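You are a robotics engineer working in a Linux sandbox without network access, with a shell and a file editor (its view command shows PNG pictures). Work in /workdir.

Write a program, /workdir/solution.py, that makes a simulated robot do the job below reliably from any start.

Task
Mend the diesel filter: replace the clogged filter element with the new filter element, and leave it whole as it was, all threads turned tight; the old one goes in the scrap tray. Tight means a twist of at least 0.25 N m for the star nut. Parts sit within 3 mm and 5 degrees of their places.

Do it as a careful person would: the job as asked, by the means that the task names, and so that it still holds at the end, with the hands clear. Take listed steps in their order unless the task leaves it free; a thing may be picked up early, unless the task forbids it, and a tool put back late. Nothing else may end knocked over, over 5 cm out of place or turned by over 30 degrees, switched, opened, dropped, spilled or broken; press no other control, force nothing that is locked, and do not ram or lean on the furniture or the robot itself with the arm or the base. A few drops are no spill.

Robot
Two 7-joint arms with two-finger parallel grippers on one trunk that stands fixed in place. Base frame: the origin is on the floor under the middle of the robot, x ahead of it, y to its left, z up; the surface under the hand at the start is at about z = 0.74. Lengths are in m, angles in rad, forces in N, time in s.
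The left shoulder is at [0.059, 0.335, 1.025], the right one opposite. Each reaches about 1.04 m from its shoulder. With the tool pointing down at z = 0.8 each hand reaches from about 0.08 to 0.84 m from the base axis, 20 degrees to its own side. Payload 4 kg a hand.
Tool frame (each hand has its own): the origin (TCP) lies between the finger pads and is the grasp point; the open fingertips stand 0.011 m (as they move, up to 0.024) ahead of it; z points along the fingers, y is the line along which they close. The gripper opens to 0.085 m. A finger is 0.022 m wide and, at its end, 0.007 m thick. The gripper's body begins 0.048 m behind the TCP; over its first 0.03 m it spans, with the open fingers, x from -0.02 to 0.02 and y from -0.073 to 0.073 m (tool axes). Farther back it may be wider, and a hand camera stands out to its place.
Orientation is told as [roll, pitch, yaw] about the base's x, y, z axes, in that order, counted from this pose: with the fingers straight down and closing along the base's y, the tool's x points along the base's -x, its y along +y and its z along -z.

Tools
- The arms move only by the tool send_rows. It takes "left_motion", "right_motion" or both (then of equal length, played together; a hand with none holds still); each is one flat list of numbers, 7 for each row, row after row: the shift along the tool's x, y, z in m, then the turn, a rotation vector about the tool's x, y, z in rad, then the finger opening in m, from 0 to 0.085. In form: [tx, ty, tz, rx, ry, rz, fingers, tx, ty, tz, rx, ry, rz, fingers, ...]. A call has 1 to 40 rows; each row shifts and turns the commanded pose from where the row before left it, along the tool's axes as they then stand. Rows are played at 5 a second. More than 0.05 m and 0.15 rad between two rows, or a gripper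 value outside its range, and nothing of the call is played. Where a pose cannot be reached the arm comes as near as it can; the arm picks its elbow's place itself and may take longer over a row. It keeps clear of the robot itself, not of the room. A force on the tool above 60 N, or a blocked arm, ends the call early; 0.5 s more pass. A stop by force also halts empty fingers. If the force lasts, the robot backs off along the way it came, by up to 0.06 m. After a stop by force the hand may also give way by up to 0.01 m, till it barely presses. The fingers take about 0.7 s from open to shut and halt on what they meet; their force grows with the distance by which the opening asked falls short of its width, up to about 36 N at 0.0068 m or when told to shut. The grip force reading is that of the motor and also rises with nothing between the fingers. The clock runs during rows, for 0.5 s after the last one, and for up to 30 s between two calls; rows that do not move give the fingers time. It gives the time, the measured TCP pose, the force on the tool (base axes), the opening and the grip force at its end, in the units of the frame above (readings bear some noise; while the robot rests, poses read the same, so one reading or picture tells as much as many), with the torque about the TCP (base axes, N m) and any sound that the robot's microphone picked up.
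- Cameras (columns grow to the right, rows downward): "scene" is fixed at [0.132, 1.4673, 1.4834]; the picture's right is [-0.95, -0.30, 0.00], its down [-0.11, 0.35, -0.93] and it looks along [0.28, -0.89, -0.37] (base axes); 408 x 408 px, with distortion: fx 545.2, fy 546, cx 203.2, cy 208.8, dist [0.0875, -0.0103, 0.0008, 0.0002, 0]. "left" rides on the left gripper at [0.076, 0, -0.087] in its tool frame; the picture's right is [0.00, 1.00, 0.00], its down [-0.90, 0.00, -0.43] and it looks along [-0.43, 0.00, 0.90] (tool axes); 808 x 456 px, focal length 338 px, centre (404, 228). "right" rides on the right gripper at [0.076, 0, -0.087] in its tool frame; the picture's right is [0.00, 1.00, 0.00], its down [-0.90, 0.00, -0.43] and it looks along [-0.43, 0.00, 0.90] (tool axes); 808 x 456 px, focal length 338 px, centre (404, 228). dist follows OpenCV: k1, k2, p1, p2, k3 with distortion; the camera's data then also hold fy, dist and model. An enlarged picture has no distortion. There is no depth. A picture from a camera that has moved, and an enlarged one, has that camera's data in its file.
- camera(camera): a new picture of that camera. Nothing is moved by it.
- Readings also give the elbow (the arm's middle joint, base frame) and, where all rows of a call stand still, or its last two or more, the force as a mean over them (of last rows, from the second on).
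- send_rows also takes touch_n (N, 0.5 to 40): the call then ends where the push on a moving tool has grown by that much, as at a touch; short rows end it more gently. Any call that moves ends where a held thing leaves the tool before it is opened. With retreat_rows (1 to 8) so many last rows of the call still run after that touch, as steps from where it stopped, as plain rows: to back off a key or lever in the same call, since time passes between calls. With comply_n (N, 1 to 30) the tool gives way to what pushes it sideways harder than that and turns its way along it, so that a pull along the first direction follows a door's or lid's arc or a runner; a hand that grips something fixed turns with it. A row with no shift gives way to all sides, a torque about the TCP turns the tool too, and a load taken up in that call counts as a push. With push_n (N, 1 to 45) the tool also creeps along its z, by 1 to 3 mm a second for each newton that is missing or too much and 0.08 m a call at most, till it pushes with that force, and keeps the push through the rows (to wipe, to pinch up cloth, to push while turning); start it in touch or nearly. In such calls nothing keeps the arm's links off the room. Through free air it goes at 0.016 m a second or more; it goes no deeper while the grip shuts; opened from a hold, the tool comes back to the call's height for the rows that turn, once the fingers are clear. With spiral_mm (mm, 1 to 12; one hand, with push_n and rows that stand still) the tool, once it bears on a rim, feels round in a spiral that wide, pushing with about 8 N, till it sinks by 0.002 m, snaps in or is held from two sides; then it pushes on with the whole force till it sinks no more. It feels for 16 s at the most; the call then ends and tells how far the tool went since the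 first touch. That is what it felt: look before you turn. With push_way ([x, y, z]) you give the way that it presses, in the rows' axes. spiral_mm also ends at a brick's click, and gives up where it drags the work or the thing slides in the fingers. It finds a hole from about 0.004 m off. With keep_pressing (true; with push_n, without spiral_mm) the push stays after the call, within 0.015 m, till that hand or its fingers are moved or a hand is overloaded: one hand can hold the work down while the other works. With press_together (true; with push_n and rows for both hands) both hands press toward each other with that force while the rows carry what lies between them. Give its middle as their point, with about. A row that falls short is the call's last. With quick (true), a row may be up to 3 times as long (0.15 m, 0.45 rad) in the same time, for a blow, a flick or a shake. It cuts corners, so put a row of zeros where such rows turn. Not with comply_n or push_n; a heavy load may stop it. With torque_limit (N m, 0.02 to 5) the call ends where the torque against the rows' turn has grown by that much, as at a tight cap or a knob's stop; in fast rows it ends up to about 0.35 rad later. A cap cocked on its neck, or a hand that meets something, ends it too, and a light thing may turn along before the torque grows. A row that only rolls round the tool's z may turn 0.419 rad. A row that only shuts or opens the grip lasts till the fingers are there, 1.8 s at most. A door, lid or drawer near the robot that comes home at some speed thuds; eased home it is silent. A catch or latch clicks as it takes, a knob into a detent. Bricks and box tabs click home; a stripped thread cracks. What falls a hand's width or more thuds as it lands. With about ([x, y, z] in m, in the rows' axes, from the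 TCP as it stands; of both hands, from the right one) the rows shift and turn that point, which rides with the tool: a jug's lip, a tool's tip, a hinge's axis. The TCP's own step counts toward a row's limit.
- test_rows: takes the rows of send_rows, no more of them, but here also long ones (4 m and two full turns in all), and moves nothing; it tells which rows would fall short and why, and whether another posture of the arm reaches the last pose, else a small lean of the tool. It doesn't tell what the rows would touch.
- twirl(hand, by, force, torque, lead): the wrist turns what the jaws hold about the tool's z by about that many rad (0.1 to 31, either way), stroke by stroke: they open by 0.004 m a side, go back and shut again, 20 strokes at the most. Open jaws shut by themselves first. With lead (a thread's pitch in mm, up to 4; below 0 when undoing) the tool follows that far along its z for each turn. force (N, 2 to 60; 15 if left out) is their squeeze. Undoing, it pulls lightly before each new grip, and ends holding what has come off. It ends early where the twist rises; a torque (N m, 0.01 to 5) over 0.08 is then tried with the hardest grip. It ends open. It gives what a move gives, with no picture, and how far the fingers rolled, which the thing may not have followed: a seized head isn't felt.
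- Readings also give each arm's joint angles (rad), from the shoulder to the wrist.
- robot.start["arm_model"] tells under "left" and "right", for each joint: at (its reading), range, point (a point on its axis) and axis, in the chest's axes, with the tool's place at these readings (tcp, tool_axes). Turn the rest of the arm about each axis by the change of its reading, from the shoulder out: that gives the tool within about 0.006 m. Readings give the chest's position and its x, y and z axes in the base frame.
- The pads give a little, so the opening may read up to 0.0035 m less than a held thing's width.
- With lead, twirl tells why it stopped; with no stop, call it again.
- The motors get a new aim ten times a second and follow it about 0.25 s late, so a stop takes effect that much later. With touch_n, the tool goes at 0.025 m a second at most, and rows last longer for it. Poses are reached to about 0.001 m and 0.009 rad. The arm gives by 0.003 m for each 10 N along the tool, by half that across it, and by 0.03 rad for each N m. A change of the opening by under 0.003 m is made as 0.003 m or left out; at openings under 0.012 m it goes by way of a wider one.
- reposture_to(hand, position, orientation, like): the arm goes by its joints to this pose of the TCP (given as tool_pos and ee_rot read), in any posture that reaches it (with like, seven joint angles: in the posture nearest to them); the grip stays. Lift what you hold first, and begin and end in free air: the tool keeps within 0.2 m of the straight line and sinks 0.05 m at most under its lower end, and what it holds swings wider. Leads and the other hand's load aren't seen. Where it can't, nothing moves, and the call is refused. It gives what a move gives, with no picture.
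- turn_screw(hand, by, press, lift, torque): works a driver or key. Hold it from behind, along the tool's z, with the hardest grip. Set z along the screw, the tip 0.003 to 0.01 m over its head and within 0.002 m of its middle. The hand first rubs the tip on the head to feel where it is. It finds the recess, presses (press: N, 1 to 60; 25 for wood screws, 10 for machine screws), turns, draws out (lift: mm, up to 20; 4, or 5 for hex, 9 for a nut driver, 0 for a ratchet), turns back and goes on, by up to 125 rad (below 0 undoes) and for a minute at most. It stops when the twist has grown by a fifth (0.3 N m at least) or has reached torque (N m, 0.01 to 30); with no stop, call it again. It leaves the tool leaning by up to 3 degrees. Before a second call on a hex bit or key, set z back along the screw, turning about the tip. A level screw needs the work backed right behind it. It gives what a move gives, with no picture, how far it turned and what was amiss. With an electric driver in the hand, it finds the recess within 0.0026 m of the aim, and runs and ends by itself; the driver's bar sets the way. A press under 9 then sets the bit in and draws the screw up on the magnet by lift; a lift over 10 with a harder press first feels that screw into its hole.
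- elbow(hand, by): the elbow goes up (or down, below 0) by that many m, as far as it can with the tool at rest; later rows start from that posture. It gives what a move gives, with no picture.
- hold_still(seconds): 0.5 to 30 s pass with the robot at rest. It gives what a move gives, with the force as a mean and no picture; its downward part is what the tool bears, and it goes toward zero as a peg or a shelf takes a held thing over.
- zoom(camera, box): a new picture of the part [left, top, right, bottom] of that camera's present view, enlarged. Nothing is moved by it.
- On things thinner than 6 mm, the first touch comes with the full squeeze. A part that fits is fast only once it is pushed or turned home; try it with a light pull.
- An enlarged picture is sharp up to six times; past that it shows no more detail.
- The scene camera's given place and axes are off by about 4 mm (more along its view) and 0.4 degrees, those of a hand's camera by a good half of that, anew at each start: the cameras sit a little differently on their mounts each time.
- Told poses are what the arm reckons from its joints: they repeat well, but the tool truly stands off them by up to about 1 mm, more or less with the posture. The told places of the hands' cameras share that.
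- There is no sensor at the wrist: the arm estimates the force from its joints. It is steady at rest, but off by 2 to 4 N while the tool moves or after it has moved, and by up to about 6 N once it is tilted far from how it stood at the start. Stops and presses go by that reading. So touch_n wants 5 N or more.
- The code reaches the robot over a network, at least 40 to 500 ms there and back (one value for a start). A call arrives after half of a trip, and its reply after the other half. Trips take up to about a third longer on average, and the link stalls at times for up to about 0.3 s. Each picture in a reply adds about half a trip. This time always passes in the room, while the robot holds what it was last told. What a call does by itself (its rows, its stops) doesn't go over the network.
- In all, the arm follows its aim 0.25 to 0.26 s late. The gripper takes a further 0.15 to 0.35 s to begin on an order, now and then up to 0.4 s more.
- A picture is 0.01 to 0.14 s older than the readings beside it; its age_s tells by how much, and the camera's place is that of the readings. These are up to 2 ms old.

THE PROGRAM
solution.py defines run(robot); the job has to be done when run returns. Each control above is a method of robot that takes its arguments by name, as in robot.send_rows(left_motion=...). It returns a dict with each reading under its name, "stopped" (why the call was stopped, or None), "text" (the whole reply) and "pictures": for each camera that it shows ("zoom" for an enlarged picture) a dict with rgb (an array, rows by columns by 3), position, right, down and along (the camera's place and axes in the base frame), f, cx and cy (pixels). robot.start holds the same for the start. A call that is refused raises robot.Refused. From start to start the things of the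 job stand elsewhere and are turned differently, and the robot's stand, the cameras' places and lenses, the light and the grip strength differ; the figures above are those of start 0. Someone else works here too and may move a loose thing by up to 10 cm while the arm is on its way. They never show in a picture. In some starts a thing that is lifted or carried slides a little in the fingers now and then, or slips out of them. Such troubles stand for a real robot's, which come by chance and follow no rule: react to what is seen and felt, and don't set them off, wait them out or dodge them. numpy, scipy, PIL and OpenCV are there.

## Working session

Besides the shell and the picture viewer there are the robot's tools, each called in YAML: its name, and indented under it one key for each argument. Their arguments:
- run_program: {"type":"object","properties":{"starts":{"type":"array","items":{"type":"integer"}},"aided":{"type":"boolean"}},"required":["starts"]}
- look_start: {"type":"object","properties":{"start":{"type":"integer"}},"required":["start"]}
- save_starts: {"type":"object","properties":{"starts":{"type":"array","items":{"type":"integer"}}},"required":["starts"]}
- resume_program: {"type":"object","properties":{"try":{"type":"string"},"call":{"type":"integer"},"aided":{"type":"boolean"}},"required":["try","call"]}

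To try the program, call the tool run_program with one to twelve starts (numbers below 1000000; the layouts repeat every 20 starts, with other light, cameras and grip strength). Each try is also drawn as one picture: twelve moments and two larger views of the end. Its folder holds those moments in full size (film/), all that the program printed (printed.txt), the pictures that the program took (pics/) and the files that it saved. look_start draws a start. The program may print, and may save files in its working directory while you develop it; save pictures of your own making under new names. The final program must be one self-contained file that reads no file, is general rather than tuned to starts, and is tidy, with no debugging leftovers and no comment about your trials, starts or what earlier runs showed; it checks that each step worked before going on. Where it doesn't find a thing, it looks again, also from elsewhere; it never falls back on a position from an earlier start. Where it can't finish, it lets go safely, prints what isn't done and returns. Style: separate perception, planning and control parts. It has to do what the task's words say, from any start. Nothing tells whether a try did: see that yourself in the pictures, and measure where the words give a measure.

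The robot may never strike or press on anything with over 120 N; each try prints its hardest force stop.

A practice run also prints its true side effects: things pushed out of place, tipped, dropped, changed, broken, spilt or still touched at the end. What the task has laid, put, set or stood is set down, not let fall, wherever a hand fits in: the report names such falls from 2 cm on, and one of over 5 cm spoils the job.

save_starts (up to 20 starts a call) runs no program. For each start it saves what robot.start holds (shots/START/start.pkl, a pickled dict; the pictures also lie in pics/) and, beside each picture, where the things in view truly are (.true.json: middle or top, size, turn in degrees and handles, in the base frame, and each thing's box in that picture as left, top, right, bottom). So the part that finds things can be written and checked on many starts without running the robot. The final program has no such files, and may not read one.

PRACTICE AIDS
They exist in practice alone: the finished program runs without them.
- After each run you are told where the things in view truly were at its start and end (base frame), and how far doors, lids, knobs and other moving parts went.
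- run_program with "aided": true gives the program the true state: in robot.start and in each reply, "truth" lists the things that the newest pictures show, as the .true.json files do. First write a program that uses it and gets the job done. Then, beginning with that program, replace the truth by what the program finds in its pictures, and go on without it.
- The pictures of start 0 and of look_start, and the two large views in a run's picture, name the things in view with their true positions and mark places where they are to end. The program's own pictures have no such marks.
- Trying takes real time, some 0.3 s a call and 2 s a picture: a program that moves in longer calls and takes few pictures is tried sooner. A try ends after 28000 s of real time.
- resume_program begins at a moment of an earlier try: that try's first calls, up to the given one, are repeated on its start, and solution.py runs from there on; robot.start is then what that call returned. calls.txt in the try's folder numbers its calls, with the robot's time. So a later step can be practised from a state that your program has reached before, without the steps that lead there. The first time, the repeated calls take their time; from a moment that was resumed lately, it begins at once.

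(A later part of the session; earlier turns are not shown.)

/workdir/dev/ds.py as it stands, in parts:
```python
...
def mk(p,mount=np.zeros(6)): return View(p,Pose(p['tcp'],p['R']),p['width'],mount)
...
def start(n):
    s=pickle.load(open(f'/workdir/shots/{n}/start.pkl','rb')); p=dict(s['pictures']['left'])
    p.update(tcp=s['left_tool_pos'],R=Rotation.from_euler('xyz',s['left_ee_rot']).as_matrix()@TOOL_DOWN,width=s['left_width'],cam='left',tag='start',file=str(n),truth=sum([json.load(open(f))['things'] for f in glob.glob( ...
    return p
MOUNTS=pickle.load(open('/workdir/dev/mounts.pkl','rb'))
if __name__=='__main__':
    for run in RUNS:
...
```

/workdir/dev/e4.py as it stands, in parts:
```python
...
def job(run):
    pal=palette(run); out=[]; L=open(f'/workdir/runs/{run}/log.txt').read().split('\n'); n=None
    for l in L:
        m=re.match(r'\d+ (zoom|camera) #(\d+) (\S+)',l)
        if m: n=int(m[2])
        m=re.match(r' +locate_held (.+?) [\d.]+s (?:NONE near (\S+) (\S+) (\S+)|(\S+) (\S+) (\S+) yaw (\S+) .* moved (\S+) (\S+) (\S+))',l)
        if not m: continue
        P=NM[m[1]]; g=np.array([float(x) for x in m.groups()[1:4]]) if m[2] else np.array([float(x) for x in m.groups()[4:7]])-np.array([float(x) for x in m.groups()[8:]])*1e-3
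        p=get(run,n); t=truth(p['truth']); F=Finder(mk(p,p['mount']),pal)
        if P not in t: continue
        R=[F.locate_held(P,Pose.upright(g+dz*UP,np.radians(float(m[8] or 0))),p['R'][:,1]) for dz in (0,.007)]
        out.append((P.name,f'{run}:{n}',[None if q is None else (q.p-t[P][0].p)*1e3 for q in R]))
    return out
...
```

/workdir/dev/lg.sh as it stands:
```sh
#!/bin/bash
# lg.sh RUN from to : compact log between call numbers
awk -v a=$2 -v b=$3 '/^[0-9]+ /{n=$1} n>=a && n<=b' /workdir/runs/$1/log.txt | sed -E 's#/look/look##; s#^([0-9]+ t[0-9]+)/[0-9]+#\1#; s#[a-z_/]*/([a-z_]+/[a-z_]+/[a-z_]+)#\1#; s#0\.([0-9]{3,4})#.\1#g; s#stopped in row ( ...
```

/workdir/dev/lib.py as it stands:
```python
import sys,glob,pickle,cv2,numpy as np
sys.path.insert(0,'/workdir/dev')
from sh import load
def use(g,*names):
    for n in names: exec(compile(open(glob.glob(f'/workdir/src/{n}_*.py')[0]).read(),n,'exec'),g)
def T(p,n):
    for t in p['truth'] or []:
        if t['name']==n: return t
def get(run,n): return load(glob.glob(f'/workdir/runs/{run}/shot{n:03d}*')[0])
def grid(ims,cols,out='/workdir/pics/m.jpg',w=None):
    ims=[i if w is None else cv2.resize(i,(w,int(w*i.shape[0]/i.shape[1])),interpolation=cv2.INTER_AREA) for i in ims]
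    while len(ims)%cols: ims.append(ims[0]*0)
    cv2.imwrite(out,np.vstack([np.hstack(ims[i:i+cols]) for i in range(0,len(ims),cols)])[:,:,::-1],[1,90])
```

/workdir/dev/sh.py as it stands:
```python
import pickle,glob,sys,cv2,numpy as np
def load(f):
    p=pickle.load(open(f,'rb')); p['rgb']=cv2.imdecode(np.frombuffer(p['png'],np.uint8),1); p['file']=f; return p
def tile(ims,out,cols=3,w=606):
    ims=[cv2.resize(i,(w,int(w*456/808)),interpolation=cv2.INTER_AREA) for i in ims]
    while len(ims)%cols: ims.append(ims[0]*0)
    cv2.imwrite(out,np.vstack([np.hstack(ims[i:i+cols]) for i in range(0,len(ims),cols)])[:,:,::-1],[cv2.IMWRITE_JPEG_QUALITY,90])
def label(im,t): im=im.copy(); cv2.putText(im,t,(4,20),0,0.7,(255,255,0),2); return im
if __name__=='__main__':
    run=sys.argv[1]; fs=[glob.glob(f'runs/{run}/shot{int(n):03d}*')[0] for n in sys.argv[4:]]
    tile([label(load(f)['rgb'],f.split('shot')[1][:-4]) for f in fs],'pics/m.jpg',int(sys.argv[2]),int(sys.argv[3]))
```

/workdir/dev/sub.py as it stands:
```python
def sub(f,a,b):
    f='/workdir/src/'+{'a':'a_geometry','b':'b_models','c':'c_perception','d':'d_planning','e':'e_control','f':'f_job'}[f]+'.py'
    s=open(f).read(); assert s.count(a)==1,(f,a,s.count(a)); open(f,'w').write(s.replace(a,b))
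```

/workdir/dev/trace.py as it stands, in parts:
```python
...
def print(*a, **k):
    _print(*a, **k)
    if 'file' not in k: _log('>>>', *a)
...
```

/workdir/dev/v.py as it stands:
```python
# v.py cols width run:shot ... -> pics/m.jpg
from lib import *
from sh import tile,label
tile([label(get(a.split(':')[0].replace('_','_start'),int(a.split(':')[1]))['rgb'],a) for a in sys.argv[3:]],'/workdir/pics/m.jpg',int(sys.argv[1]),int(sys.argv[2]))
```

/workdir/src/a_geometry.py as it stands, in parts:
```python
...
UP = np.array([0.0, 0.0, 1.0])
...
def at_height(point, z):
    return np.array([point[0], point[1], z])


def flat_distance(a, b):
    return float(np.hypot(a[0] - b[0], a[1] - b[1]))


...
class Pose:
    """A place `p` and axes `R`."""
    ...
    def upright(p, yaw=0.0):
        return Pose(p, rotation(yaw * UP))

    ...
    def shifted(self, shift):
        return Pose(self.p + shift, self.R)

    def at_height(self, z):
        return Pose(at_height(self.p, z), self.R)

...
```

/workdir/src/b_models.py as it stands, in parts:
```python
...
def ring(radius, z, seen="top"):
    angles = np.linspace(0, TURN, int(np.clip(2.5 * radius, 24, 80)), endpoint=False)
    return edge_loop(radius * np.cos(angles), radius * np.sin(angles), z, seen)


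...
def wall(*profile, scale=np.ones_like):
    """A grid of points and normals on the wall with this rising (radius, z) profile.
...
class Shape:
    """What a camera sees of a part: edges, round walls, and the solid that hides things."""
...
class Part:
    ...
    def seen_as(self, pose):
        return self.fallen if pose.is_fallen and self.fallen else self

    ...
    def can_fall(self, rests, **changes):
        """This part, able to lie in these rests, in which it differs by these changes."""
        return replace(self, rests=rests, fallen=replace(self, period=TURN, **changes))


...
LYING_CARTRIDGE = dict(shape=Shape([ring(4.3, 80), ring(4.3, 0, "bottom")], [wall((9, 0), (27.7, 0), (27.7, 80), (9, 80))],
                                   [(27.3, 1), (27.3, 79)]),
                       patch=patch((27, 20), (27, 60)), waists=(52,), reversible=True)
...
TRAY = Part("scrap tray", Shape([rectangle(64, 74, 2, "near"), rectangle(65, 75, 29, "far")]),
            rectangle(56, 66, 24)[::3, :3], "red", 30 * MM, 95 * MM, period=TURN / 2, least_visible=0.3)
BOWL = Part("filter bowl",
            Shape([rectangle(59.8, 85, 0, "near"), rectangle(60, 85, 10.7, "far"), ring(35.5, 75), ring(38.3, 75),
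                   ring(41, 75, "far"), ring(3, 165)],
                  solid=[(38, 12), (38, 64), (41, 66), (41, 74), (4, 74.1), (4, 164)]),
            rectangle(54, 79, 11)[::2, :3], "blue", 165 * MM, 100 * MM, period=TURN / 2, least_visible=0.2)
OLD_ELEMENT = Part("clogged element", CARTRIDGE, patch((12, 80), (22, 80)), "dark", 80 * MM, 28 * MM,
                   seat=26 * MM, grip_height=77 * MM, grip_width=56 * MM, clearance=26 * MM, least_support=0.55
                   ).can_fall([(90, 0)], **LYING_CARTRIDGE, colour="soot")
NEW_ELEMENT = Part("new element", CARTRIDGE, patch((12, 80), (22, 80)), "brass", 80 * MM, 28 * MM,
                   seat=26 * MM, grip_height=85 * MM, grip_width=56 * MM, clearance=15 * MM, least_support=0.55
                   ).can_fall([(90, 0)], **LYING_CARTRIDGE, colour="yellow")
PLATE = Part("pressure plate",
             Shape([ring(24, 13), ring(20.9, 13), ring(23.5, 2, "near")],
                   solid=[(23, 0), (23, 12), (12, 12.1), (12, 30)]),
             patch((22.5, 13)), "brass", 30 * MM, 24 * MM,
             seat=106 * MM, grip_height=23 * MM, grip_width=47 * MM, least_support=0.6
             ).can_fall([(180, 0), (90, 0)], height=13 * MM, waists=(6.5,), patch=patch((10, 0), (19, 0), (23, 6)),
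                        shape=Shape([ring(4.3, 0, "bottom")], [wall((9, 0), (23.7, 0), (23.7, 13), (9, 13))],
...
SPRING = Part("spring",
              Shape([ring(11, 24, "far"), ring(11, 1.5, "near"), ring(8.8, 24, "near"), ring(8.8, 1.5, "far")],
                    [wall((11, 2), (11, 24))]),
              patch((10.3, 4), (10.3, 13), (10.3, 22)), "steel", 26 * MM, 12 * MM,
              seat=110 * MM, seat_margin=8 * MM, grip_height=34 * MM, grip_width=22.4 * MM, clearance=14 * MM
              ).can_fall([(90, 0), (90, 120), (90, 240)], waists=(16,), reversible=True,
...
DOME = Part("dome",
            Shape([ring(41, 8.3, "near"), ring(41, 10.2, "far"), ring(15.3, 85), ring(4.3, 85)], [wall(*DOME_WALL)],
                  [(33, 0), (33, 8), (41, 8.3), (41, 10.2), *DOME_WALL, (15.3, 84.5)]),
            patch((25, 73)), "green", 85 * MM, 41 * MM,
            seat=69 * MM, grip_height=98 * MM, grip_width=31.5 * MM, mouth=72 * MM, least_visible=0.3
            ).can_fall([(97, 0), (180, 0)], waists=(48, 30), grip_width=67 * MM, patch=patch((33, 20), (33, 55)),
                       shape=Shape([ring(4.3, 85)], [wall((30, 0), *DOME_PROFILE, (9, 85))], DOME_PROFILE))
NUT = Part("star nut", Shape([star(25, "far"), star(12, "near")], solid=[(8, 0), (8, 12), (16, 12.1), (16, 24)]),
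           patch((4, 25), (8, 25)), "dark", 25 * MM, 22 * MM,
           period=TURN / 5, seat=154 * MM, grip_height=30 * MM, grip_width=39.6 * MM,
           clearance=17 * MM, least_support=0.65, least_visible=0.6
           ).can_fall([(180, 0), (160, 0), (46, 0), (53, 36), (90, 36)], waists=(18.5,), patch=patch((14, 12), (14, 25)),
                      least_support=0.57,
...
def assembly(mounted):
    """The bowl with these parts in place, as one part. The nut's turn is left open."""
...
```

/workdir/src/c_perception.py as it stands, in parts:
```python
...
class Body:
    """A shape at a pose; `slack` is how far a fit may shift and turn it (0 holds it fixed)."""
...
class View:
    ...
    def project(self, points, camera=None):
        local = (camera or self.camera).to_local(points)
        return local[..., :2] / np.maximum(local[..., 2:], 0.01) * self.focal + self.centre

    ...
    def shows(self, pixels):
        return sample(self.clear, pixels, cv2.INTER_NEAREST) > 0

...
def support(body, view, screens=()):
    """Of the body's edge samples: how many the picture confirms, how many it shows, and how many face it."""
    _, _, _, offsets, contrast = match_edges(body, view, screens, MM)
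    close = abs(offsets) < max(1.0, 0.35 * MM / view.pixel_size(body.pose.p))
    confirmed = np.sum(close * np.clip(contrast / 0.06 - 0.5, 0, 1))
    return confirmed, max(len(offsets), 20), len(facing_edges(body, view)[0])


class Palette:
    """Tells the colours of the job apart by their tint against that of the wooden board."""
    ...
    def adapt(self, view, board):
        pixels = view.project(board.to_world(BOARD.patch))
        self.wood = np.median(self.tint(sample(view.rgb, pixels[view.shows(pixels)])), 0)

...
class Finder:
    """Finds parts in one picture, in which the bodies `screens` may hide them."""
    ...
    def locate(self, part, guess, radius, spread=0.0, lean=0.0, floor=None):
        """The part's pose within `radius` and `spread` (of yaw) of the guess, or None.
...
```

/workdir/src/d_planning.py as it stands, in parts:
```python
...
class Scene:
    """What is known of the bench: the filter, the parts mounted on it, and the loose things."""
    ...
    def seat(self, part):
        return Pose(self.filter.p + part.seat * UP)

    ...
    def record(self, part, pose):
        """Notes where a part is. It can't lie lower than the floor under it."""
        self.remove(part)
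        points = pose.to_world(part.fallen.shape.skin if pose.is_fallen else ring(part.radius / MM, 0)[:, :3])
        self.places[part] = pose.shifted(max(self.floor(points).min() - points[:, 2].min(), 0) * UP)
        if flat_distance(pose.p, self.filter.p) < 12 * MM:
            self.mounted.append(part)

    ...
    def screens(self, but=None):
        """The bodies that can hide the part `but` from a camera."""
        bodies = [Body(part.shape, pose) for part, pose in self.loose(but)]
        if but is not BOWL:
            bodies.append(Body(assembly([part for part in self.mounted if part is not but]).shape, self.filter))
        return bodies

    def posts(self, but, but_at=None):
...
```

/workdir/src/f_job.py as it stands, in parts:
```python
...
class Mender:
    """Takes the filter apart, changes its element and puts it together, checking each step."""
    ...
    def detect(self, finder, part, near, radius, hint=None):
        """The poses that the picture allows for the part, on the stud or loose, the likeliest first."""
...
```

run_program:
  starts: [46,76,79,50,51,52,53,54,55,56,57,59]
  aided: true

```text
start 46: the program ran to its end; ended at 761 s after 329 calls; force stops 0; side effects: none; picture: runs/032_start46/film.png
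truly, at the start (base frame, m): new filter element middle [0.494, 0.304, 0.792], turned -121.0 degrees; filter dome middle [0.535, 0.02, 0.863], turned -90.0 degrees; star nut middle [0.535, 0.019, 0.918], turned -90.0 degrees; filter scrap top [0.535, -0.245, 0.756], turned -90.0 degrees; diesel filter bowl middle [0.535, 0.02, 0.834], turned -90.0 degrees; filter job board middle [0.605, 0.02, 0.746], turned -90.0 degrees
truly, at the end (base frame, m): filter dome middle [0.536, 0.02, 0.863], turned -91.0 degrees; star nut middle [0.537, 0.02, 0.918], turned 71.0 degrees; clogged filter element middle [0.528, -0.237, 0.796], turned -107.0 degrees; filter scrap top [0.536, -0.245, 0.756], turned -90.0 degrees; scrap tray middle [0.536, -0.245, 0.767], turned -90.0 degrees; diesel filter bowl middle [0.536, 0.02, 0.834], turned -90.0 degrees; filter job board middle [0.606, 0.02, 0.746], turned -90.0 degrees
Trying again: a part slipped out of the fingers.
Trying again: a part slipped out of the fingers.
Trying again: a part slipped out of the fingers.
Trying again: a part slipped out of the fingers.
The filter is mended.

start 76: the program ran to its end; ended at 727 s after 408 calls; force stops 0; side effects: none; picture: runs/032_start76/film.png
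truly, at the start (base frame, m): new filter element middle [0.543, 0.237, 0.792], turned 156.0 degrees; filter dome middle [0.585, 0.02, 0.863], turned -90.0 degrees; star nut middle [0.585, 0.02, 0.918], turned -90.0 degrees; filter scrap top [0.585, -0.245, 0.756], turned -90.0 degrees; scrap tray middle [0.585, -0.245, 0.767], turned -90.0 degrees; diesel filter bowl middle [0.585, 0.02, 0.834], turned -90.0 degrees
truly, at the end (base frame, m): filter dome middle [0.585, 0.018, 0.863], turned -92.0 degrees; star nut middle [0.585, 0.019, 0.918], turned 37.0 degrees; clogged filter element middle [0.577, -0.235, 0.796], turned -107.0 degrees; filter scrap top [0.585, -0.245, 0.756], turned -90.0 degrees; diesel filter bowl middle [0.585, 0.019, 0.834], turned -90.0 degrees; scrap tray middle [0.585, -0.245, 0.767], turned -90.0 degrees; filter job board middle [0.655, 0.02, 0.746], turned -90.0 degrees
Trying again: a part slipped out of the fingers.
Trying again: the spring isn't down on its seat.
Trying again: the spring isn't between the fingers.
Trying again: the spring isn't between the fingers.
Trying again: the spring isn't between the fingers.
The filter is mended.

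start 79: the program ran to its end; ended at 629 s after 325 calls; force stops 0; side effects: none; picture: runs/032_start79/film.png
truly, at the start (base frame, m): new filter element middle [0.472, 0.217, 0.792], turned 71.0 degrees; filter dome middle [0.535, 0.02, 0.863], turned -90.0 degrees; star nut middle [0.535, 0.019, 0.918], turned -90.0 degrees; filter scrap top [0.535, -0.245, 0.756], turned -90.0 degrees
truly, at the end (base frame, m): filter dome middle [0.535, 0.02, 0.863], turned -92.0 degrees; star nut middle [0.536, 0.02, 0.918], turned 35.0 degrees; clogged filter element middle [0.529, -0.236, 0.796], turned -107.0 degrees; filter scrap top [0.535, -0.245, 0.756], turned -90.0 degrees; scrap tray middle [0.535, -0.245, 0.767], turned -90.0 degrees; diesel filter bowl middle [0.536, 0.02, 0.834], turned -90.0 degrees; filter job board middle [0.605, 0.02, 0.746], turned -90.0 degrees
Trying again: a part slipped out of the fingers.
Trying again: the spring isn't down on its seat.
Trying again: the spring isn't between the fingers.
The filter is mended.

start 50: the program ran to its end; ended at 533 s after 269 calls; force stops 0; side effects: none; picture: runs/032_start50/film.png
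truly, at the start (base frame, m): new filter element middle [0.497, 0.217, 0.792], turned -88.0 degrees; filter dome middle [0.585, 0.07, 0.863], turned -90.0 degrees; star nut middle [0.585, 0.069, 0.918], turned -90.0 degrees; filter scrap top [0.585, -0.195, 0.756], turned -90.0 degrees; scrap tray middle [0.585, -0.195, 0.767], turned -90.0 degrees; diesel filter bowl middle [0.585, 0.07, 0.834], turned -90.0 degrees; filter job board middle [0.655, 0.07, 0.746], turned -90.0 degrees
truly, at the end (base frame, m): filter dome middle [0.583, 0.071, 0.863], turned -92.0 degrees; star nut middle [0.584, 0.071, 0.918], turned 46.0 degrees; clogged filter element middle [0.59, -0.185, 0.796], turned -108.0 degrees; filter scrap top [0.585, -0.195, 0.756], turned -90.0 degrees; scrap tray middle [0.585, -0.195, 0.767], turned -90.0 degrees; diesel filter bowl middle [0.584, 0.071, 0.834], turned -91.0 degrees; filter job board middle [0.655, 0.07, 0.746], turned -90.0 degrees
Trying again: a part slipped out of the fingers.
The filter is mended.

start 51: the program ran to its end; ended at 616 s after 253 calls; force stops 0; side effects: none; picture: runs/032_start51/film.png
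truly, at the start (base frame, m): new filter element middle [0.569, 0.234, 0.792], turned 87.0 degrees; filter dome middle [0.635, 0.07, 0.863], turned -90.0 degrees; star nut middle [0.635, 0.07, 0.918], turned -90.0 degrees; filter scrap top [0.635, -0.195, 0.756], turned -90.0 degrees; scrap tray middle [0.635, -0.195, 0.767], turned -90.0 degrees
truly, at the end (base frame, m): filter dome middle [0.634, 0.071, 0.863], turned -99.0 degrees; star nut middle [0.635, 0.072, 0.918], turned 44.0 degrees; clogged filter element middle [0.627, -0.182, 0.796], turned -104.0 degrees; filter scrap top [0.635, -0.201, 0.756], turned -90.0 degrees; scrap tray middle [0.635, -0.201, 0.767], turned -90.0 degrees; diesel filter bowl middle [0.635, 0.071, 0.834], turned -90.0 degrees; filter job board middle [0.705, 0.071, 0.746], turned -90.0 degrees
Trying again: a part slipped out of the fingers.
The filter is mended.

start 52: the program ran to its end; ended at 619 s after 302 calls; force stops 0; side effects: none; picture: runs/032_start52/film.png
truly, at the start (base frame, m): new filter element middle [0.64, 0.31, 0.792], turned 180.0 degrees; filter dome middle [0.635, 0.02, 0.863], turned -90.0 degrees; star nut middle [0.635, 0.02, 0.918], turned -90.0 degrees; filter scrap top [0.635, -0.245, 0.756], turned -90.0 degrees; scrap tray middle [0.635, -0.245, 0.767], turned -90.0 degrees; diesel filter bowl middle [0.635, 0.02, 0.834], turned -90.0 degrees
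truly, at the end (base frame, m): filter dome middle [0.635, 0.02, 0.863], turned -74.0 degrees; star nut middle [0.635, 0.02, 0.918], turned 46.0 degrees; clogged filter element middle [0.627, -0.237, 0.796], turned -107.0 degrees; filter scrap top [0.635, -0.245, 0.756], turned -90.0 degrees; diesel filter bowl middle [0.635, 0.02, 0.834], turned -90.0 degrees; scrap tray middle [0.635, -0.245, 0.767], turned -90.0 degrees; filter job board middle [0.705, 0.02, 0.746], turned -90.0 degrees
Trying again: a part slipped out of the fingers.
The filter is mended.

start 53: the program ran to its end; ended at 510 s after 222 calls; force stops 0; side effects: none; picture: runs/032_start53/film.png
truly, at the start (base frame, m): new filter element middle [0.501, 0.063, 0.792], turned -48.0 degrees; filter dome middle [0.535, -0.08, 0.863], turned -90.0 degrees; star nut middle [0.535, -0.08, 0.918], turned -90.0 degrees; filter scrap top [0.535, -0.345, 0.756], turned -90.0 degrees; diesel filter bowl middle [0.535, -0.08, 0.834], turned -90.0 degrees; filter job board middle [0.605, -0.08, 0.746], turned -90.0 degrees
truly, at the end (base frame, m): new filter element middle [0.535, -0.079, 0.818], turned -56.0 degrees; pressure plate middle [0.535, -0.08, 0.864], turned -87.0 degrees; filter spring middle [0.535, -0.08, 0.875], turned -87.0 degrees; filter dome middle [0.428, -0.104, 0.781], turned -87.0 degrees; star nut middle [0.664, 0.015, 0.764], turned 36.0 degrees; clogged filter element middle [0.53, -0.336, 0.796], turned -104.0 degrees; filter scrap top [0.535, -0.345, 0.756], turned -90.0 degrees; diesel filter bowl middle [0.535, -0.08, 0.834], turned -90.0 degrees; filter job board middle [0.605, -0.08, 0.746], turned -90.0 degrees; scrap tray middle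 [0.535, -0.345, 0.767], turned -90.0 degrees
Trying again: a part slipped out of the fingers.
Trying again: a part slipped out of the fingers.
Stopped: the dome was not found. Not done: fit the dome; screw the star nut tight; check that the clogged element is still in the tray.

start 54: the program ran to its end; ended at 1046 s after 509 calls; force stops 0; side effects: none; picture: runs/032_start54/film.png
truly, at the start (base frame, m): new filter element middle [0.588, 0.256, 0.792], turned 107.0 degrees; filter dome middle [0.585, -0.03, 0.863], turned -90.0 degrees; star nut middle [0.585, -0.03, 0.918], turned -90.0 degrees; filter scrap top [0.585, -0.295, 0.756], turned -90.0 degrees; diesel filter bowl middle [0.585, -0.03, 0.834], turned -90.0 degrees; scrap tray middle [0.585, -0.295, 0.767], turned -90.0 degrees
truly, at the end (base frame, m): filter dome middle [0.587, -0.031, 0.863], turned -90.0 degrees; star nut middle [0.587, -0.03, 0.918], turned 35.0 degrees; clogged filter element middle [0.589, -0.286, 0.796], turned -105.0 degrees; filter scrap top [0.586, -0.295, 0.756], turned -90.0 degrees; diesel filter bowl middle [0.587, -0.031, 0.834], turned -89.0 degrees; scrap tray middle [0.586, -0.295, 0.767], turned -90.0 degrees; filter job board middle [0.655, -0.03, 0.746], turned -90.0 degrees
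Trying again: a part slipped out of the fingers.
Trying again: the pressure plate isn't between the fingers.
Trying again: the spring isn't down on its seat.
Trying again: the spring isn't between the fingers.
Trying again: the spring isn't down on its seat.
Trying again: the spring stuck on the stud.
The filter is mended.

start 55: the program ran to its end; ended at 420 s after 186 calls; force stops 0; side effects: none; picture: runs/032_start55/film.png
truly, at the start (base frame, m): new filter element middle [0.45, 0.202, 0.792], turned -20.0 degrees; filter dome middle [0.535, 0.02, 0.863], turned -90.0 degrees; star nut middle [0.535, 0.019, 0.918], turned -90.0 degrees; filter scrap top [0.535, -0.245, 0.756], turned -90.0 degrees; scrap tray middle [0.535, -0.245, 0.767], turned -90.0 degrees; diesel filter bowl middle [0.535, 0.02, 0.834], turned -90.0 degrees
truly, at the end (base frame, m): new filter element middle [0.535, 0.02, 0.818], turned -35.0 degrees; pressure plate middle [0.541, 0.109, 0.777], turned -83.0 degrees; filter spring middle [0.484, 0.248, 0.764], turned -162.0 degrees; filter dome middle [0.375, 0.019, 0.782], turned -101.0 degrees; star nut middle [0.565, 0.202, 0.764], turned 73.0 degrees; clogged filter element middle [0.539, -0.237, 0.796], turned -107.0 degrees; filter scrap top [0.535, -0.245, 0.756], turned -90.0 degrees; scrap tray middle [0.535, -0.245, 0.767], turned -90.0 degrees; diesel filter bowl middle [0.535, 0.02, 0.834], turned -90.0 degrees; filter job board middle [0.605, 0.02, 0.746], turned -90.0 degrees
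Trying again: a part slipped out of the fingers.
Stopped: the pressure plate was not found. Not done: fit the pressure plate; see that the spring sits on the pressure plate; fit the dome; screw the star nut tight; check that the clogged element is still in the tray.

start 56: the program ran to its end; ended at 631 s after 297 calls; force stops 0; side effects: none; picture: runs/032_start56/film.png
truly, at the start (base frame, m): new filter element middle [0.543, 0.237, 0.792], turned 156.0 degrees; filter dome middle [0.585, 0.02, 0.863], turned -90.0 degrees; star nut middle [0.585, 0.02, 0.918], turned -90.0 degrees; filter scrap top [0.585, -0.245, 0.756], turned -90.0 degrees; scrap tray middle [0.585, -0.245, 0.767], turned -90.0 degrees; diesel filter bowl middle [0.585, 0.02, 0.834], turned -90.0 degrees
truly, at the end (base frame, m): filter dome middle [0.585, 0.021, 0.863], turned -90.0 degrees; star nut middle [0.585, 0.021, 0.918], turned 39.0 degrees; clogged filter element middle [0.593, -0.245, 0.796], turned -106.0 degrees; filter scrap top [0.585, -0.244, 0.756], turned -90.0 degrees; diesel filter bowl middle [0.585, 0.021, 0.834], turned -90.0 degrees; scrap tray middle [0.585, -0.244, 0.767], turned -90.0 degrees; filter job board middle [0.655, 0.021, 0.746], turned -90.0 degrees
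Trying again: a part slipped out of the fingers.
The filter is mended.

start 57: the program ran to its end; ended at 839 s after 435 calls; force stops 0; side effects: none; picture: runs/032_start57/film.png
truly, at the start (base frame, m): new filter element middle [0.473, 0.338, 0.792], turned -75.0 degrees; filter dome middle [0.535, 0.07, 0.863], turned -90.0 degrees; star nut middle [0.535, 0.07, 0.918], turned -90.0 degrees; filter scrap top [0.535, -0.195, 0.756], turned -90.0 degrees; scrap tray middle [0.535, -0.195, 0.767], turned -90.0 degrees; diesel filter bowl middle [0.535, 0.07, 0.834], turned -90.0 degrees; filter job board middle [0.605, 0.07, 0.746], turned -90.0 degrees
truly, at the end (base frame, m): filter dome middle [0.534, 0.07, 0.863], turned -92.0 degrees; star nut middle [0.535, 0.07, 0.918], turned 3.0 degrees; clogged filter element middle [0.515, -0.185, 0.796], turned -83.0 degrees; filter scrap top [0.54, -0.194, 0.756], turned -91.0 degrees; scrap tray middle [0.54, -0.194, 0.767], turned -91.0 degrees; diesel filter bowl middle [0.534, 0.07, 0.834], turned -90.0 degrees; filter job board middle [0.604, 0.07, 0.746], turned -90.0 degrees
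Trying again: a part slipped out of the fingers.
Trying again: the spring isn't down on its seat.
Trying again: the spring isn't between the fingers.
Trying again: the spring isn't between the fingers.
The filter is mended.

start 59: the program ran to its end; ended at 519 s after 213 calls; force stops 0; side effects: filter old was dropped, not set down; picture: runs/032_start59/film.png
truly, at the start (base frame, m): new filter element middle [0.472, 0.217, 0.792], turned 71.0 degrees; filter dome middle [0.535, 0.02, 0.863], turned -90.0 degrees; star nut middle [0.535, 0.019, 0.918], turned -90.0 degrees; filter scrap top [0.535, -0.245, 0.756], turned -90.0 degrees; scrap tray middle [0.535, -0.245, 0.767], turned -90.0 degrees; diesel filter bowl middle [0.535, 0.02, 0.834], turned -90.0 degrees; filter job board middle [0.605, 0.02, 0.746], turned -90.0 degrees
truly, at the end (base frame, m): new filter element middle [0.472, 0.217, 0.792], turned 71.0 degrees; pressure plate middle [0.544, 0.312, 0.758], turned -59.0 degrees; filter spring middle [0.544, 0.312, 0.769], turned -59.0 degrees; filter dome middle [0.375, 0.02, 0.782], turned -101.0 degrees; star nut middle [0.584, 0.201, 0.764], turned 73.0 degrees; clogged filter element middle [0.788, -0.125, 0.768], turned -179.0 degrees; filter scrap top [0.535, -0.249, 0.756], turned -90.0 degrees; diesel filter leaflet middle [0.901, 0.019, 0.873], turned -89.0 degrees; filter job board middle [0.605, 0.02, 0.746], turned -90.0 degrees; diesel filter bowl middle [0.535, 0.02, 0.834], turned -90.0 degrees; scrap tray middle [0.535, -0.249, 0.767], turned -90.0 degrees
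Trying again: a part slipped out of the fingers.
Trying again: the fingers met something on the way to the clogged element.
Trying again: the fingers met something on the way to the clogged element.
Stopped: the clogged element lies where the hand can't take it. Not done: put the clogged element in the scrap tray; fit the new element; fit the pressure plate; see that the spring sits on the pressure plate; fit the dome; screw the star nut tight; check that the clogged element is still in the tray.
```

```bash
cd /workdir; for r in 76 79 54 57; do echo "== $r"; awk '/T spring/{s=$0} />>>/{print s; print}' runs/032_start$r/log.txt | cut -c1-90; done; for r in 53 55 59; do echo "== $r"; grep "T dome\|T pressure\|T clogged" runs/032_start$r/log.txt | tail -3; done
```

```text
== 76
      T spring 0.585 0.02 0.862 -90.0 0
>>> Trying again: a part slipped out of the fingers.
      T spring 0.584 0.02 0.875 8.0 180
>>> Trying again: the spring isn't down on its seat.
      T spring 0.584 0.02 0.875 8.0 180
>>> Trying again: the spring isn't between the fingers.
      T spring 0.584 0.02 0.875 8.0 180
>>> Trying again: the spring isn't between the fingers.
      T spring 0.584 0.02 0.875 8.0 180
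>>> Trying again: the spring isn't between the fingers.
      T spring 0.584 0.02 0.875 8.0 180
>>> The filter is mended.
== 79
      T spring 0.394 0.141 0.744 -87.0 0
>>> Trying again: a part slipped out of the fingers.
      T spring 0.534 0.02 0.875 57.0 180
>>> Trying again: the spring isn't down on its seat.
      T spring 0.534 0.02 0.875 57.0 180
>>> Trying again: the spring isn't between the fingers.
      T spring 0.534 0.02 0.875 57.0 180
>>> The filter is mended.
== 54
      T spring 0.663 0.116 0.756 -77.0 0
>>> Trying again: a part slipped out of the fingers.
      T spring 0.624 0.185 0.764 -1.0 90
>>> Trying again: the pressure plate isn't between the fingers.
      T spring 0.588 -0.032 0.879 -131.0 174
>>> Trying again: the spring isn't down on its seat.
      T spring 0.588 -0.032 0.879 -131.0 174
>>> Trying again: the spring isn't between the fingers.
      T spring 0.588 -0.033 0.879 -132.0 176
>>> Trying again: the spring isn't down on its seat.
      T spring 0.592 -0.034 0.942 -132.0 175
>>> Trying again: the spring stuck on the stud.
      T spring 0.585 -0.03 0.875 -135.0 180
>>> The filter is mended.
== 57
      T spring 0.534 0.069 0.862 -90.0 0
>>> Trying again: a part slipped out of the fingers.
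      T spring 0.535 0.07 0.875 38.0 180
>>> Trying again: the spring isn't down on its seat.
      T spring 0.535 0.07 0.875 38.0 180
>>> Trying again: the spring isn't between the fingers.
      T spring 0.535 0.07 0.875 38.0 180
>>> Trying again: the spring isn't between the fingers.
      T spring 0.535 0.07 0.875 38.0 180
>>> The filter is mended.
== 53
      T pressure plate 0.536 -0.08 0.923 -87.0 1
      T pressure plate 0.535 -0.079 0.904 -87.0 1
      T pressure plate 0.535 -0.08 0.858 -87.0 0
== 55
      T clogged element 0.528 -0.236 0.8 -107.0 0
      T clogged element 0.539 -0.237 0.756 -107.0 0
      T pressure plate 0.541 0.109 0.777 -83.0 68
== 59
      T clogged element 0.775 -0.12 0.777 -180.0 90
      T clogged element 0.787 -0.125 0.768 -178.0 91
      T clogged element 0.788 -0.125 0.768 -179.0 90
```

```bash
cd /workdir; grep "T dome" runs/032_start53/log.txt | tail -4; dev/lg.sh 032_start53 180 200 170 | grep -v "NONE near .* $" | head -60; dev/lg.sh 032_start55 150 165 170 | grep -v "NONE near .* $" | head -40
```

```text
      T dome 0.535 -0.08 0.821 -90.0 0
INJECT dome 0
      T dome 0.428 -0.104 0.781 -87.0 122
180 t412 sight_stud/travel/move 3  p .5346 -.0781 1.0251 r 2.424 F -2.0 -0.3 0.3 Mz 0.19 w .0695 j7 .138 j13 0.8 0.4
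181 zoom #55 start_on_stud/sight_stud/sight_filter
  locate filter bowl 0.2s .5340 -.0792 .7526 yaw -0.1 lean 0.0 moved 0.0 -0.3 0.6 m 179 err -1.0 0.8 0.6
182 t415 hover_over/travel/move 7  p .3920 -.0629 .9751 r 2.267 F -1.8 0.5 -1.8 Mz 0.21 w .0695 j7 .197 j13 1.1 0.4
183 t416 approach/hover_over/set_fingers 1  p .3922 -.0626 .9751 r 2.267 F -1.9 0.5 -1.9 Mz 0.22 w .0535 j7 .197 j13 1.1 0.4
184 zoom #56 hover_over/sight/glance
185 camera #57 hover_over/sight/scan
186 t420 tour/travel/move 6  p .4484 -.1415 1.0797 r 2.258 F -2.6 0.0 -0.8 Mz 0.14 w .0535 j7 .105 j13 1.0 0.4
187 camera #58 sight/search/scan
  locate dome 0.2s .4253 -.0969 .7378 yaw 0.1 lean 7.8 moved -23.2 46.2 -14.2 m 19 err -3.7 1.5 -1.1
  locate dome 0.5s .4655 -.1191 .7909 yaw 157.5 lean 107.1 moved 59.2 23.9 -2.6 m 59 err 0.0 0.4 -2.6
188 zoom #59 sight/search/scan
189 t427 tour/travel/move 12  p .4490 -.1427 1.0307 r .756 F -2.4 0.3 -0.5 Mz 0.02 w .0535 j7 1.552 j13 0.9 0.1
190 camera #60 sight/search/scan
  locate dome 0.5s .4692 -.1043 .7805 yaw 178.7 lean 87.2 moved 62.8 38.8 -12.9 m 38 err -1.2 0.8 1.6
191 zoom #61 sight/search/scan
192 t436 tour/travel/move 23  p .4491 -.1429 1.0301 r -2.524 F -0.5 0.3 1.0 Mz 0.16 w .0535 j7 -1.276 j13 1.1 0.7
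193 camera #62 sight/search/scan
  locate dome 0.5s .4707 -.1072 .7912 yaw 173.0 lean 104.1 moved 64.3 35.8 -2.3 m 25 err 1.9 2.6 -0.1
194 zoom #63 sight/search/scan
195 t443 tour/travel/move 10  p .4998 .1006 1.0806 r 2.651 F -0.7 -1.1 -0.1 Mz 0.34 w .0535 j7 .206 j13 0.8 0.6
196 camera #64 sight/search/scan
197 t448 tour/travel/move 12  p .5005 .1003 1.0299 r 1.150 F -1.4 -0.3 1.5 Mz 0.26 w .0535 j7 1.592 j13 0.6 0.2
198 camera #65 sight/search/scan
199 t454 tour/travel/move 23  p .5002 .1005 1.0304 r -2.128 F -0.7 -0.3 -1.6 Mz 0.22 w .0535 j7 -1.129 j13 1.0 0.9
200 camera #66 sight/search/scan
150 t333 carry/travel/move 13  p .5321 .0600 .9538 r -.007 -.012 2.630 F 0.2 -0.2 -1.7 Mz 0.08 w .0187 j7 .258 j13 0.8 0.6 heard: thud STOP12 the held thing left the tool
>>> Trying again: a part slipped out of the fingers.
151 t335 regroup/set_fingers 1  p .5319 .0598 .9540 r -.005 -.010 2.630 F 0.2 -0.8 -1.5 Mz 0.01 w .0846 j7 0.26 j13 0.8 0.6
152 t337 regroup/wait hold_still {'seconds': 1.0} p .5319 .0598 .9540 r -.005 -.010 2.630 F 0.1 -0.9 -1.5 Mz 0.0 w .0846 j7 0.26 j13 0.8 0.6
153 t338 regroup/rise_to/move 2  p .5317 .0600 .9695 r -.005 -.010 2.630 F -0.5 -1.0 -0.4 Mz -0.02 w .0846 j7 0.25 j13 0.8 0.6
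154 t340 follow_filter/travel/move 5  p .5365 .0200 1.0801 r 2.560 F -0.7 -1.4 -0.1 Mz 0.0 w .0846 j7 .188 j13 0.8 0.6
155 zoom #41 regroup/follow_filter
  T pressure plate .541 .109 .777 -83.0 68
  T spring .484 .248 .764 -162.0 90
  locate filter bowl 0.5s .5367 .0197 .7531 yaw 0.2 lean 0.0 moved -0.3 -0.1 1.1 m 204 err 1.7 -0.3 1.1
156 t342 tour/travel/move 3  p .5345 .0591 1.0802 r 2.616 F 1.2 -1.8 -1.3 Mz -0.02 w .0846 j7 0.22 j13 0.8 0.6
157 camera #42 regroup/search/scan
158 t346 tour/travel/move 12  p .5343 .0595 1.0302 r 1.117 F 0.1 -1.7 -0.4 Mz 0.04 w .0846 j7 1.606 j13 0.6 0.3
159 camera #43 regroup/search/scan
160 t353 tour/travel/move 23  p .5338 .0591 1.0301 r -2.164 F -0.9 -2.0 -0.6 Mz 0.16 w .0846 j7 -1.124 j13 1.0 0.9
161 camera #44 regroup/search/scan
162 t357 tour/travel/move 12  p .4997 .0999 1.0798 r 2.649 F -0.2 -0.5 0.3 Mz -0.01 w .0846 j7 .237 j13 0.8 0.6
163 camera #45 regroup/search/scan
164 t361 tour/travel/move 12  p .4998 .0998 1.0304 r 1.152 F 0.1 -0.9 0.5 Mz 0.06 w .0846 j7 1.616 j13 0.7 0.3
165 camera #46 regroup/search/scan
```

```bash
cd /workdir; python3 dev/v.py 2 760 032_53:56 032_53:59 032_55:41 032_55:43
```

```text
(no output)
```

View /workdir/pics/m.jpg

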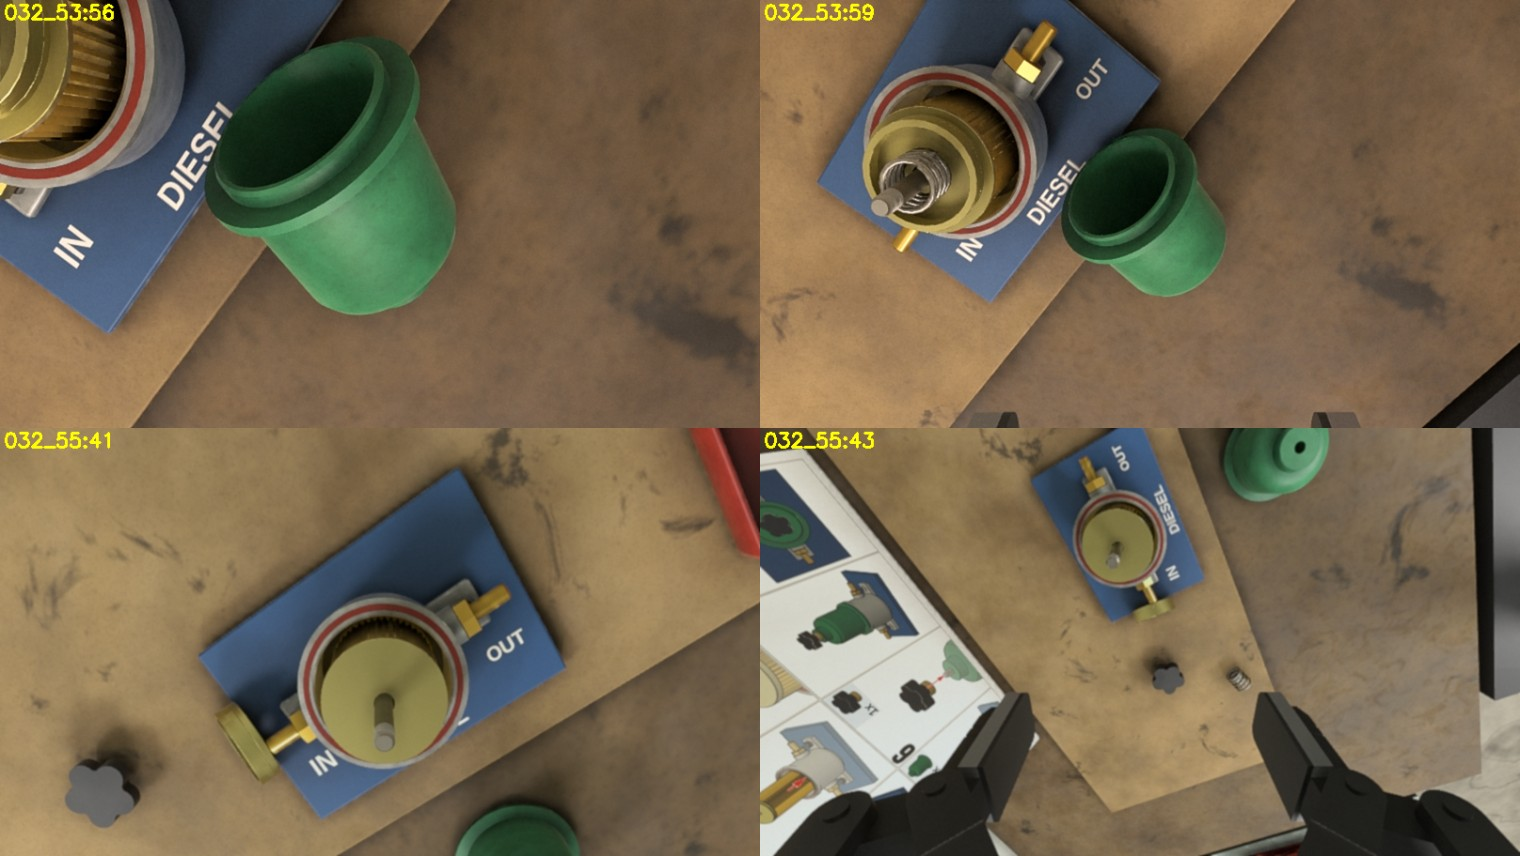

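```bash
cd /workdir/dev; python3 - <<'E'
from sub import sub
sub('b','''can_fall([(97, 0), (180, 0)],''','''can_fall([(72, 0), (97, 0), (122, 0), (150, 0), (180, 0)],''')
sub('b','''can_fall([(180, 0), (90, 0)],''','''can_fall([(40, 0), (65, 0), (90, 0), (115, 0), (150, 0), (180, 0)],''')
sub('b','''can_fall([(90, 0)], **LYING_CARTRIDGE, colour="soot")''','''can_fall([(65, 0), (90, 0)], **LYING_CARTRIDGE, colour="soot")''')
sub('b','''can_fall([(90, 0)], **LYING_CARTRIDGE, colour="yellow")''','''can_fall([(65, 0), (90, 0)], **LYING_CARTRIDGE, colour="yellow")''')
sub('b','''(53, 36), (90, 36)]''','''(53, 36), (90, 36), (125, 0)]''')
sub('d','''        if but is not BOWL:
            bodies.append(Body(assembly([part for part in self.mounted if part is not but]).shape, self.filter))
''','''        if but is not BOWL:
            left_out = (SPRING, PLATE) if but is SPRING else (but,)     # the plate's solid includes the spring
            bodies.append(Body(assembly([part for part in self.mounted if part not in left_out]).shape, self.filter))
''')
E
cat > e15.py <<'E'
# replay of searches (scan pictures) in recovery runs, with the scene taken from the logged truth
from ds import *
use(globals(),'a','b','c','d','e','f')
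import re,sys,time,multiprocessing as mp
NM={P.name:P for P in (TRAY,BOWL,OLD_ELEMENT,NEW_ELEMENT,PLATE,DOME,NUT,SPRING)}
def states(run):
    T={}; out={}; cur=None
    for l in open(f'/workdir/runs/{run}/log.txt'):
        m=re.match(r'\d+ (zoom|camera) #(\d+) (\S+)',l)
        if m: cur=int(m[2]); out[cur]=[m[1],m[3],dict(T),None]; continue
        if re.match(r'\d',l): cur=None
        m=re.match(r' +T (\D+) (-?\d\S*) (\S+) (\S+) (\S+) (\S+)$',l)
        if m and m[1] in NM:
            T[NM[m[1]]]=[float(x) for x in m.groups()[1:]]
            if cur: out[cur][2]=dict(T)
        m=re.match(r' +locate (\D+) [\d.]+s',l)
        if m and cur and m[1] in NM: out[cur][3]=NM[m[1]]
    return out
def scene_of(run,T,P):
    s0=start(int(run.split('start')[1])); f=at_height([t for t in s0['truth'] if t['name']=='filter dome'][0]['centre'],.752)
    sc=Scene(Pose.upright(T[BOWL][:3],np.radians(T[BOWL][3]+90)) if BOWL in T else Pose(f)); sc.board=Pose(f+[.07,0,-.012]); sc.mounted=[]; sc.places={}
    for Q in (OLD_ELEMENT,NEW_ELEMENT,PLATE,DOME,NUT):
        if Q is P: continue
        if Q not in T:
            if Q in (OLD_ELEMENT,PLATE): sc.record(Q,sc.seat(Q))
        elif T[Q][4]<9 and T[Q][2]<.91: sc.record(Q,Pose(T[Q][:3]))
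    pal=Palette(mk(s0)); pal.adapt(mk(s0),sc.board); return sc,pal
def middle(P,t): return np.array(t[:3])+(P.height/2*UP if t[4]<9 else 0)
def job(a):
    run,n,P,T,kind=a; p=get(run,n); sc,pal=scene_of(run,T,P); F=Finder(mk(p,p['mount']),pal,sc.screens(but=P)); c=middle(P,T[P])
    M=Mender.__new__(Mender); M.scene=sc; t=time.process_time()
    if not F.view.shows(F.view.project(c)[None])[0]: return None
    q=M.detect(F,P,c+[.05,.03,0],.25) if kind=='camera' else M.detect(F,P,c+[.005,.003,0],.025)
    o=f'{run[:3]}_{run.split("start")[1]}:{n} {kind[0]} {P.name} tilt {T[P][4]:.0f} {time.process_time()-t:.0f}s'
    for r in q[:3]:
        a,b,_=support(Body(P.seen_as(r).shape,r),F.view,F.screens); o+=f' | l{np.degrees(r.lean):.0f} d{flat_distance(P.middle(r),c)*1e3:.0f} z{(P.middle(r)-c)[2]*1e3:.0f} s{a/b:.2f}'
    return o+(' NONE' if not q else '')
if __name__=='__main__':
    L=[]
    for a in sys.argv[1:]:
        r,name,ns=a.split(':'); run=r.replace('_','_start'); S=states(run); P=[Q for Q in NM.values() if name in Q.name][0]
        L+=[(run,n,P,S[n][2],S[n][0]) for n in map(int,ns.split(','))]
    with mp.Pool(2) as pool:
        for o in pool.map(job,L,1):
            if o: print(o)
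E
python3 e15.py 032_53:dome:56,57,58,59,60,61,62,63,64 032_55:plate:41,42,43,44,45,46
```

```text
032_53:56 z dome tilt 122 3s | l122 d2 z1 s0.79
032_53:57 c dome tilt 122 3s | l122 d2 z1 s0.85
032_53:58 c dome tilt 122 3s | l119 d1 z0 s0.90
032_53:59 z dome tilt 122 3s | l119 d1 z1 s0.86
032_53:60 c dome tilt 122 3s | l118 d1 z-0 s0.82
032_53:61 z dome tilt 122 3s | l122 d2 z1 s0.75
032_53:62 c dome tilt 122 2s | l119 d1 z2 s0.88
032_53:63 z dome tilt 122 3s | l119 d1 z3 s0.76
032_53:64 c dome tilt 122 3s | l119 d2 z1 s0.86
032_55:41 z pressure plate tilt 68 2s | l111 d2 z-1 s0.90
032_55:42 c pressure plate tilt 68 2s | l110 d2 z-2 s0.83
032_55:43 c pressure plate tilt 68 2s NONE
032_55:44 c pressure plate tilt 68 2s | l68 d2 z-2 s0.75
032_55:45 c pressure plate tilt 68 2s | l110 d3 z-1 s0.80
032_55:46 c pressure plate tilt 68 3s NONE
```

```bash
cd /workdir/dev; python3 - <<'E'
from sub import sub
sub('b','''Shape([ring(4.3, 0, "bottom")], [wall((9, 0), (23.7, 0)''','''Shape([ring(4.3, 0, "bottom"), ring(20.9, 13)], [wall((9, 0), (23.7, 0)''')
E
python3 e15.py 032_55:plate:41,42,43,44,45,46,47,48,49,50; cat > e16.py <<'E'
from e15 import *
# mounted spring
def j2(a):
    run,n,T=a; p=get(run,n); sc,pal=scene_of(run,T,SPRING); F=Finder(mk(p,p['mount']),pal,sc.screens(but=SPRING)); c=middle(SPRING,T[SPRING]); o=f'{run[-2:]}:{n} tcp{p["tcp"][2]:.2f} z{c[2]:.3f}'
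    for S in MODELS:
        P=replace(SPRING,shape=S,least_support=.2); g=sc.seat(SPRING).shifted([.001,-.001,0]); q=F.locate(P,g,.012)
        if q is None: o+=' | None'; continue
        a,b,_=support(Body(S,q),F.view,F.screens); o+=f' | {a/b:.2f} {flat_distance(q.p,c)*1e3:.1f} {(P.middle(q)-c)[2]*1e3:4.1f}'
    return o
MODELS=[SPRING.shape,Shape([ring(11,24,"far"),ring(11,24,"near"),ring(8.8,24,"near"),ring(11,1.5,'near')],[wall((11,2),(11,24))]),Shape([ring(11.2,24,"far"),ring(8.8,24,"near")],[wall((11,2),(11,24))])]
L=[]
for r in (76,79,54,57):
    run=f'032_start{r}'; S=states(run); X=[(run,n,s[2]) for n,s in S.items() if s[3] is SPRING and s[0]=='zoom' and 'glance' in s[1] and s[2][SPRING][2]>.86 and s[2][SPRING][2]<.885 and s[2][SPRING][4]>100]; L+=X[:5]
with mp.Pool(2) as pool: print('\n'.join(pool.map(j2,L,1)))
E
python3 e16.py
```

```text
032_55:41 z pressure plate tilt 68 2s | l111 d2 z-1 s0.90
032_55:42 c pressure plate tilt 68 2s | l110 d2 z-2 s0.83
032_55:43 c pressure plate tilt 68 2s NONE
032_55:44 c pressure plate tilt 68 2s | l69 d2 z-0 s0.77
032_55:45 c pressure plate tilt 68 2s | l110 d3 z-1 s0.80
032_55:46 c pressure plate tilt 68 3s NONE
032_55:47 c pressure plate tilt 68 2s | l69 d2 z-0 s0.82
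032_55:48 c pressure plate tilt 68 2s | l89 d5 z1 s0.67
032_55:50 c pressure plate tilt 68 2s | l69 d4 z3 s0.82multiprocessing.pool.RemoteTraceback: 
"""
Traceback (most recent call last):
  File "/workdir/dev/e16.py", line 4, in j2
    run,n,T=a; p=get(run,n); sc,pal=scene_of(run,T,SPRING); F=Finder(mk(p,p['mount']),pal,sc.screens(but=SPRING)); c=middle(SPRING,T[SPRING]); o=f'{run[-2:]}:{n} tcp{p["tcp"][2]:.2f} z{c[2]:.3f}'
                                                                                                                                   ~^^^^^^^^
KeyError: <e15.Part object at 0x7f3d54c3f6b0>
"""

The above exception was the direct cause of the following exception:

Traceback (most recent call last):
  File "/workdir/dev/e16.py", line 14, in <module>
    with mp.Pool(2) as pool: print('\n'.join(pool.map(j2,L,1)))
                                             ~~~~~~~~^^^^^^^^
KeyError: <e15.Part object at 0x7f3d542b08c0>
```

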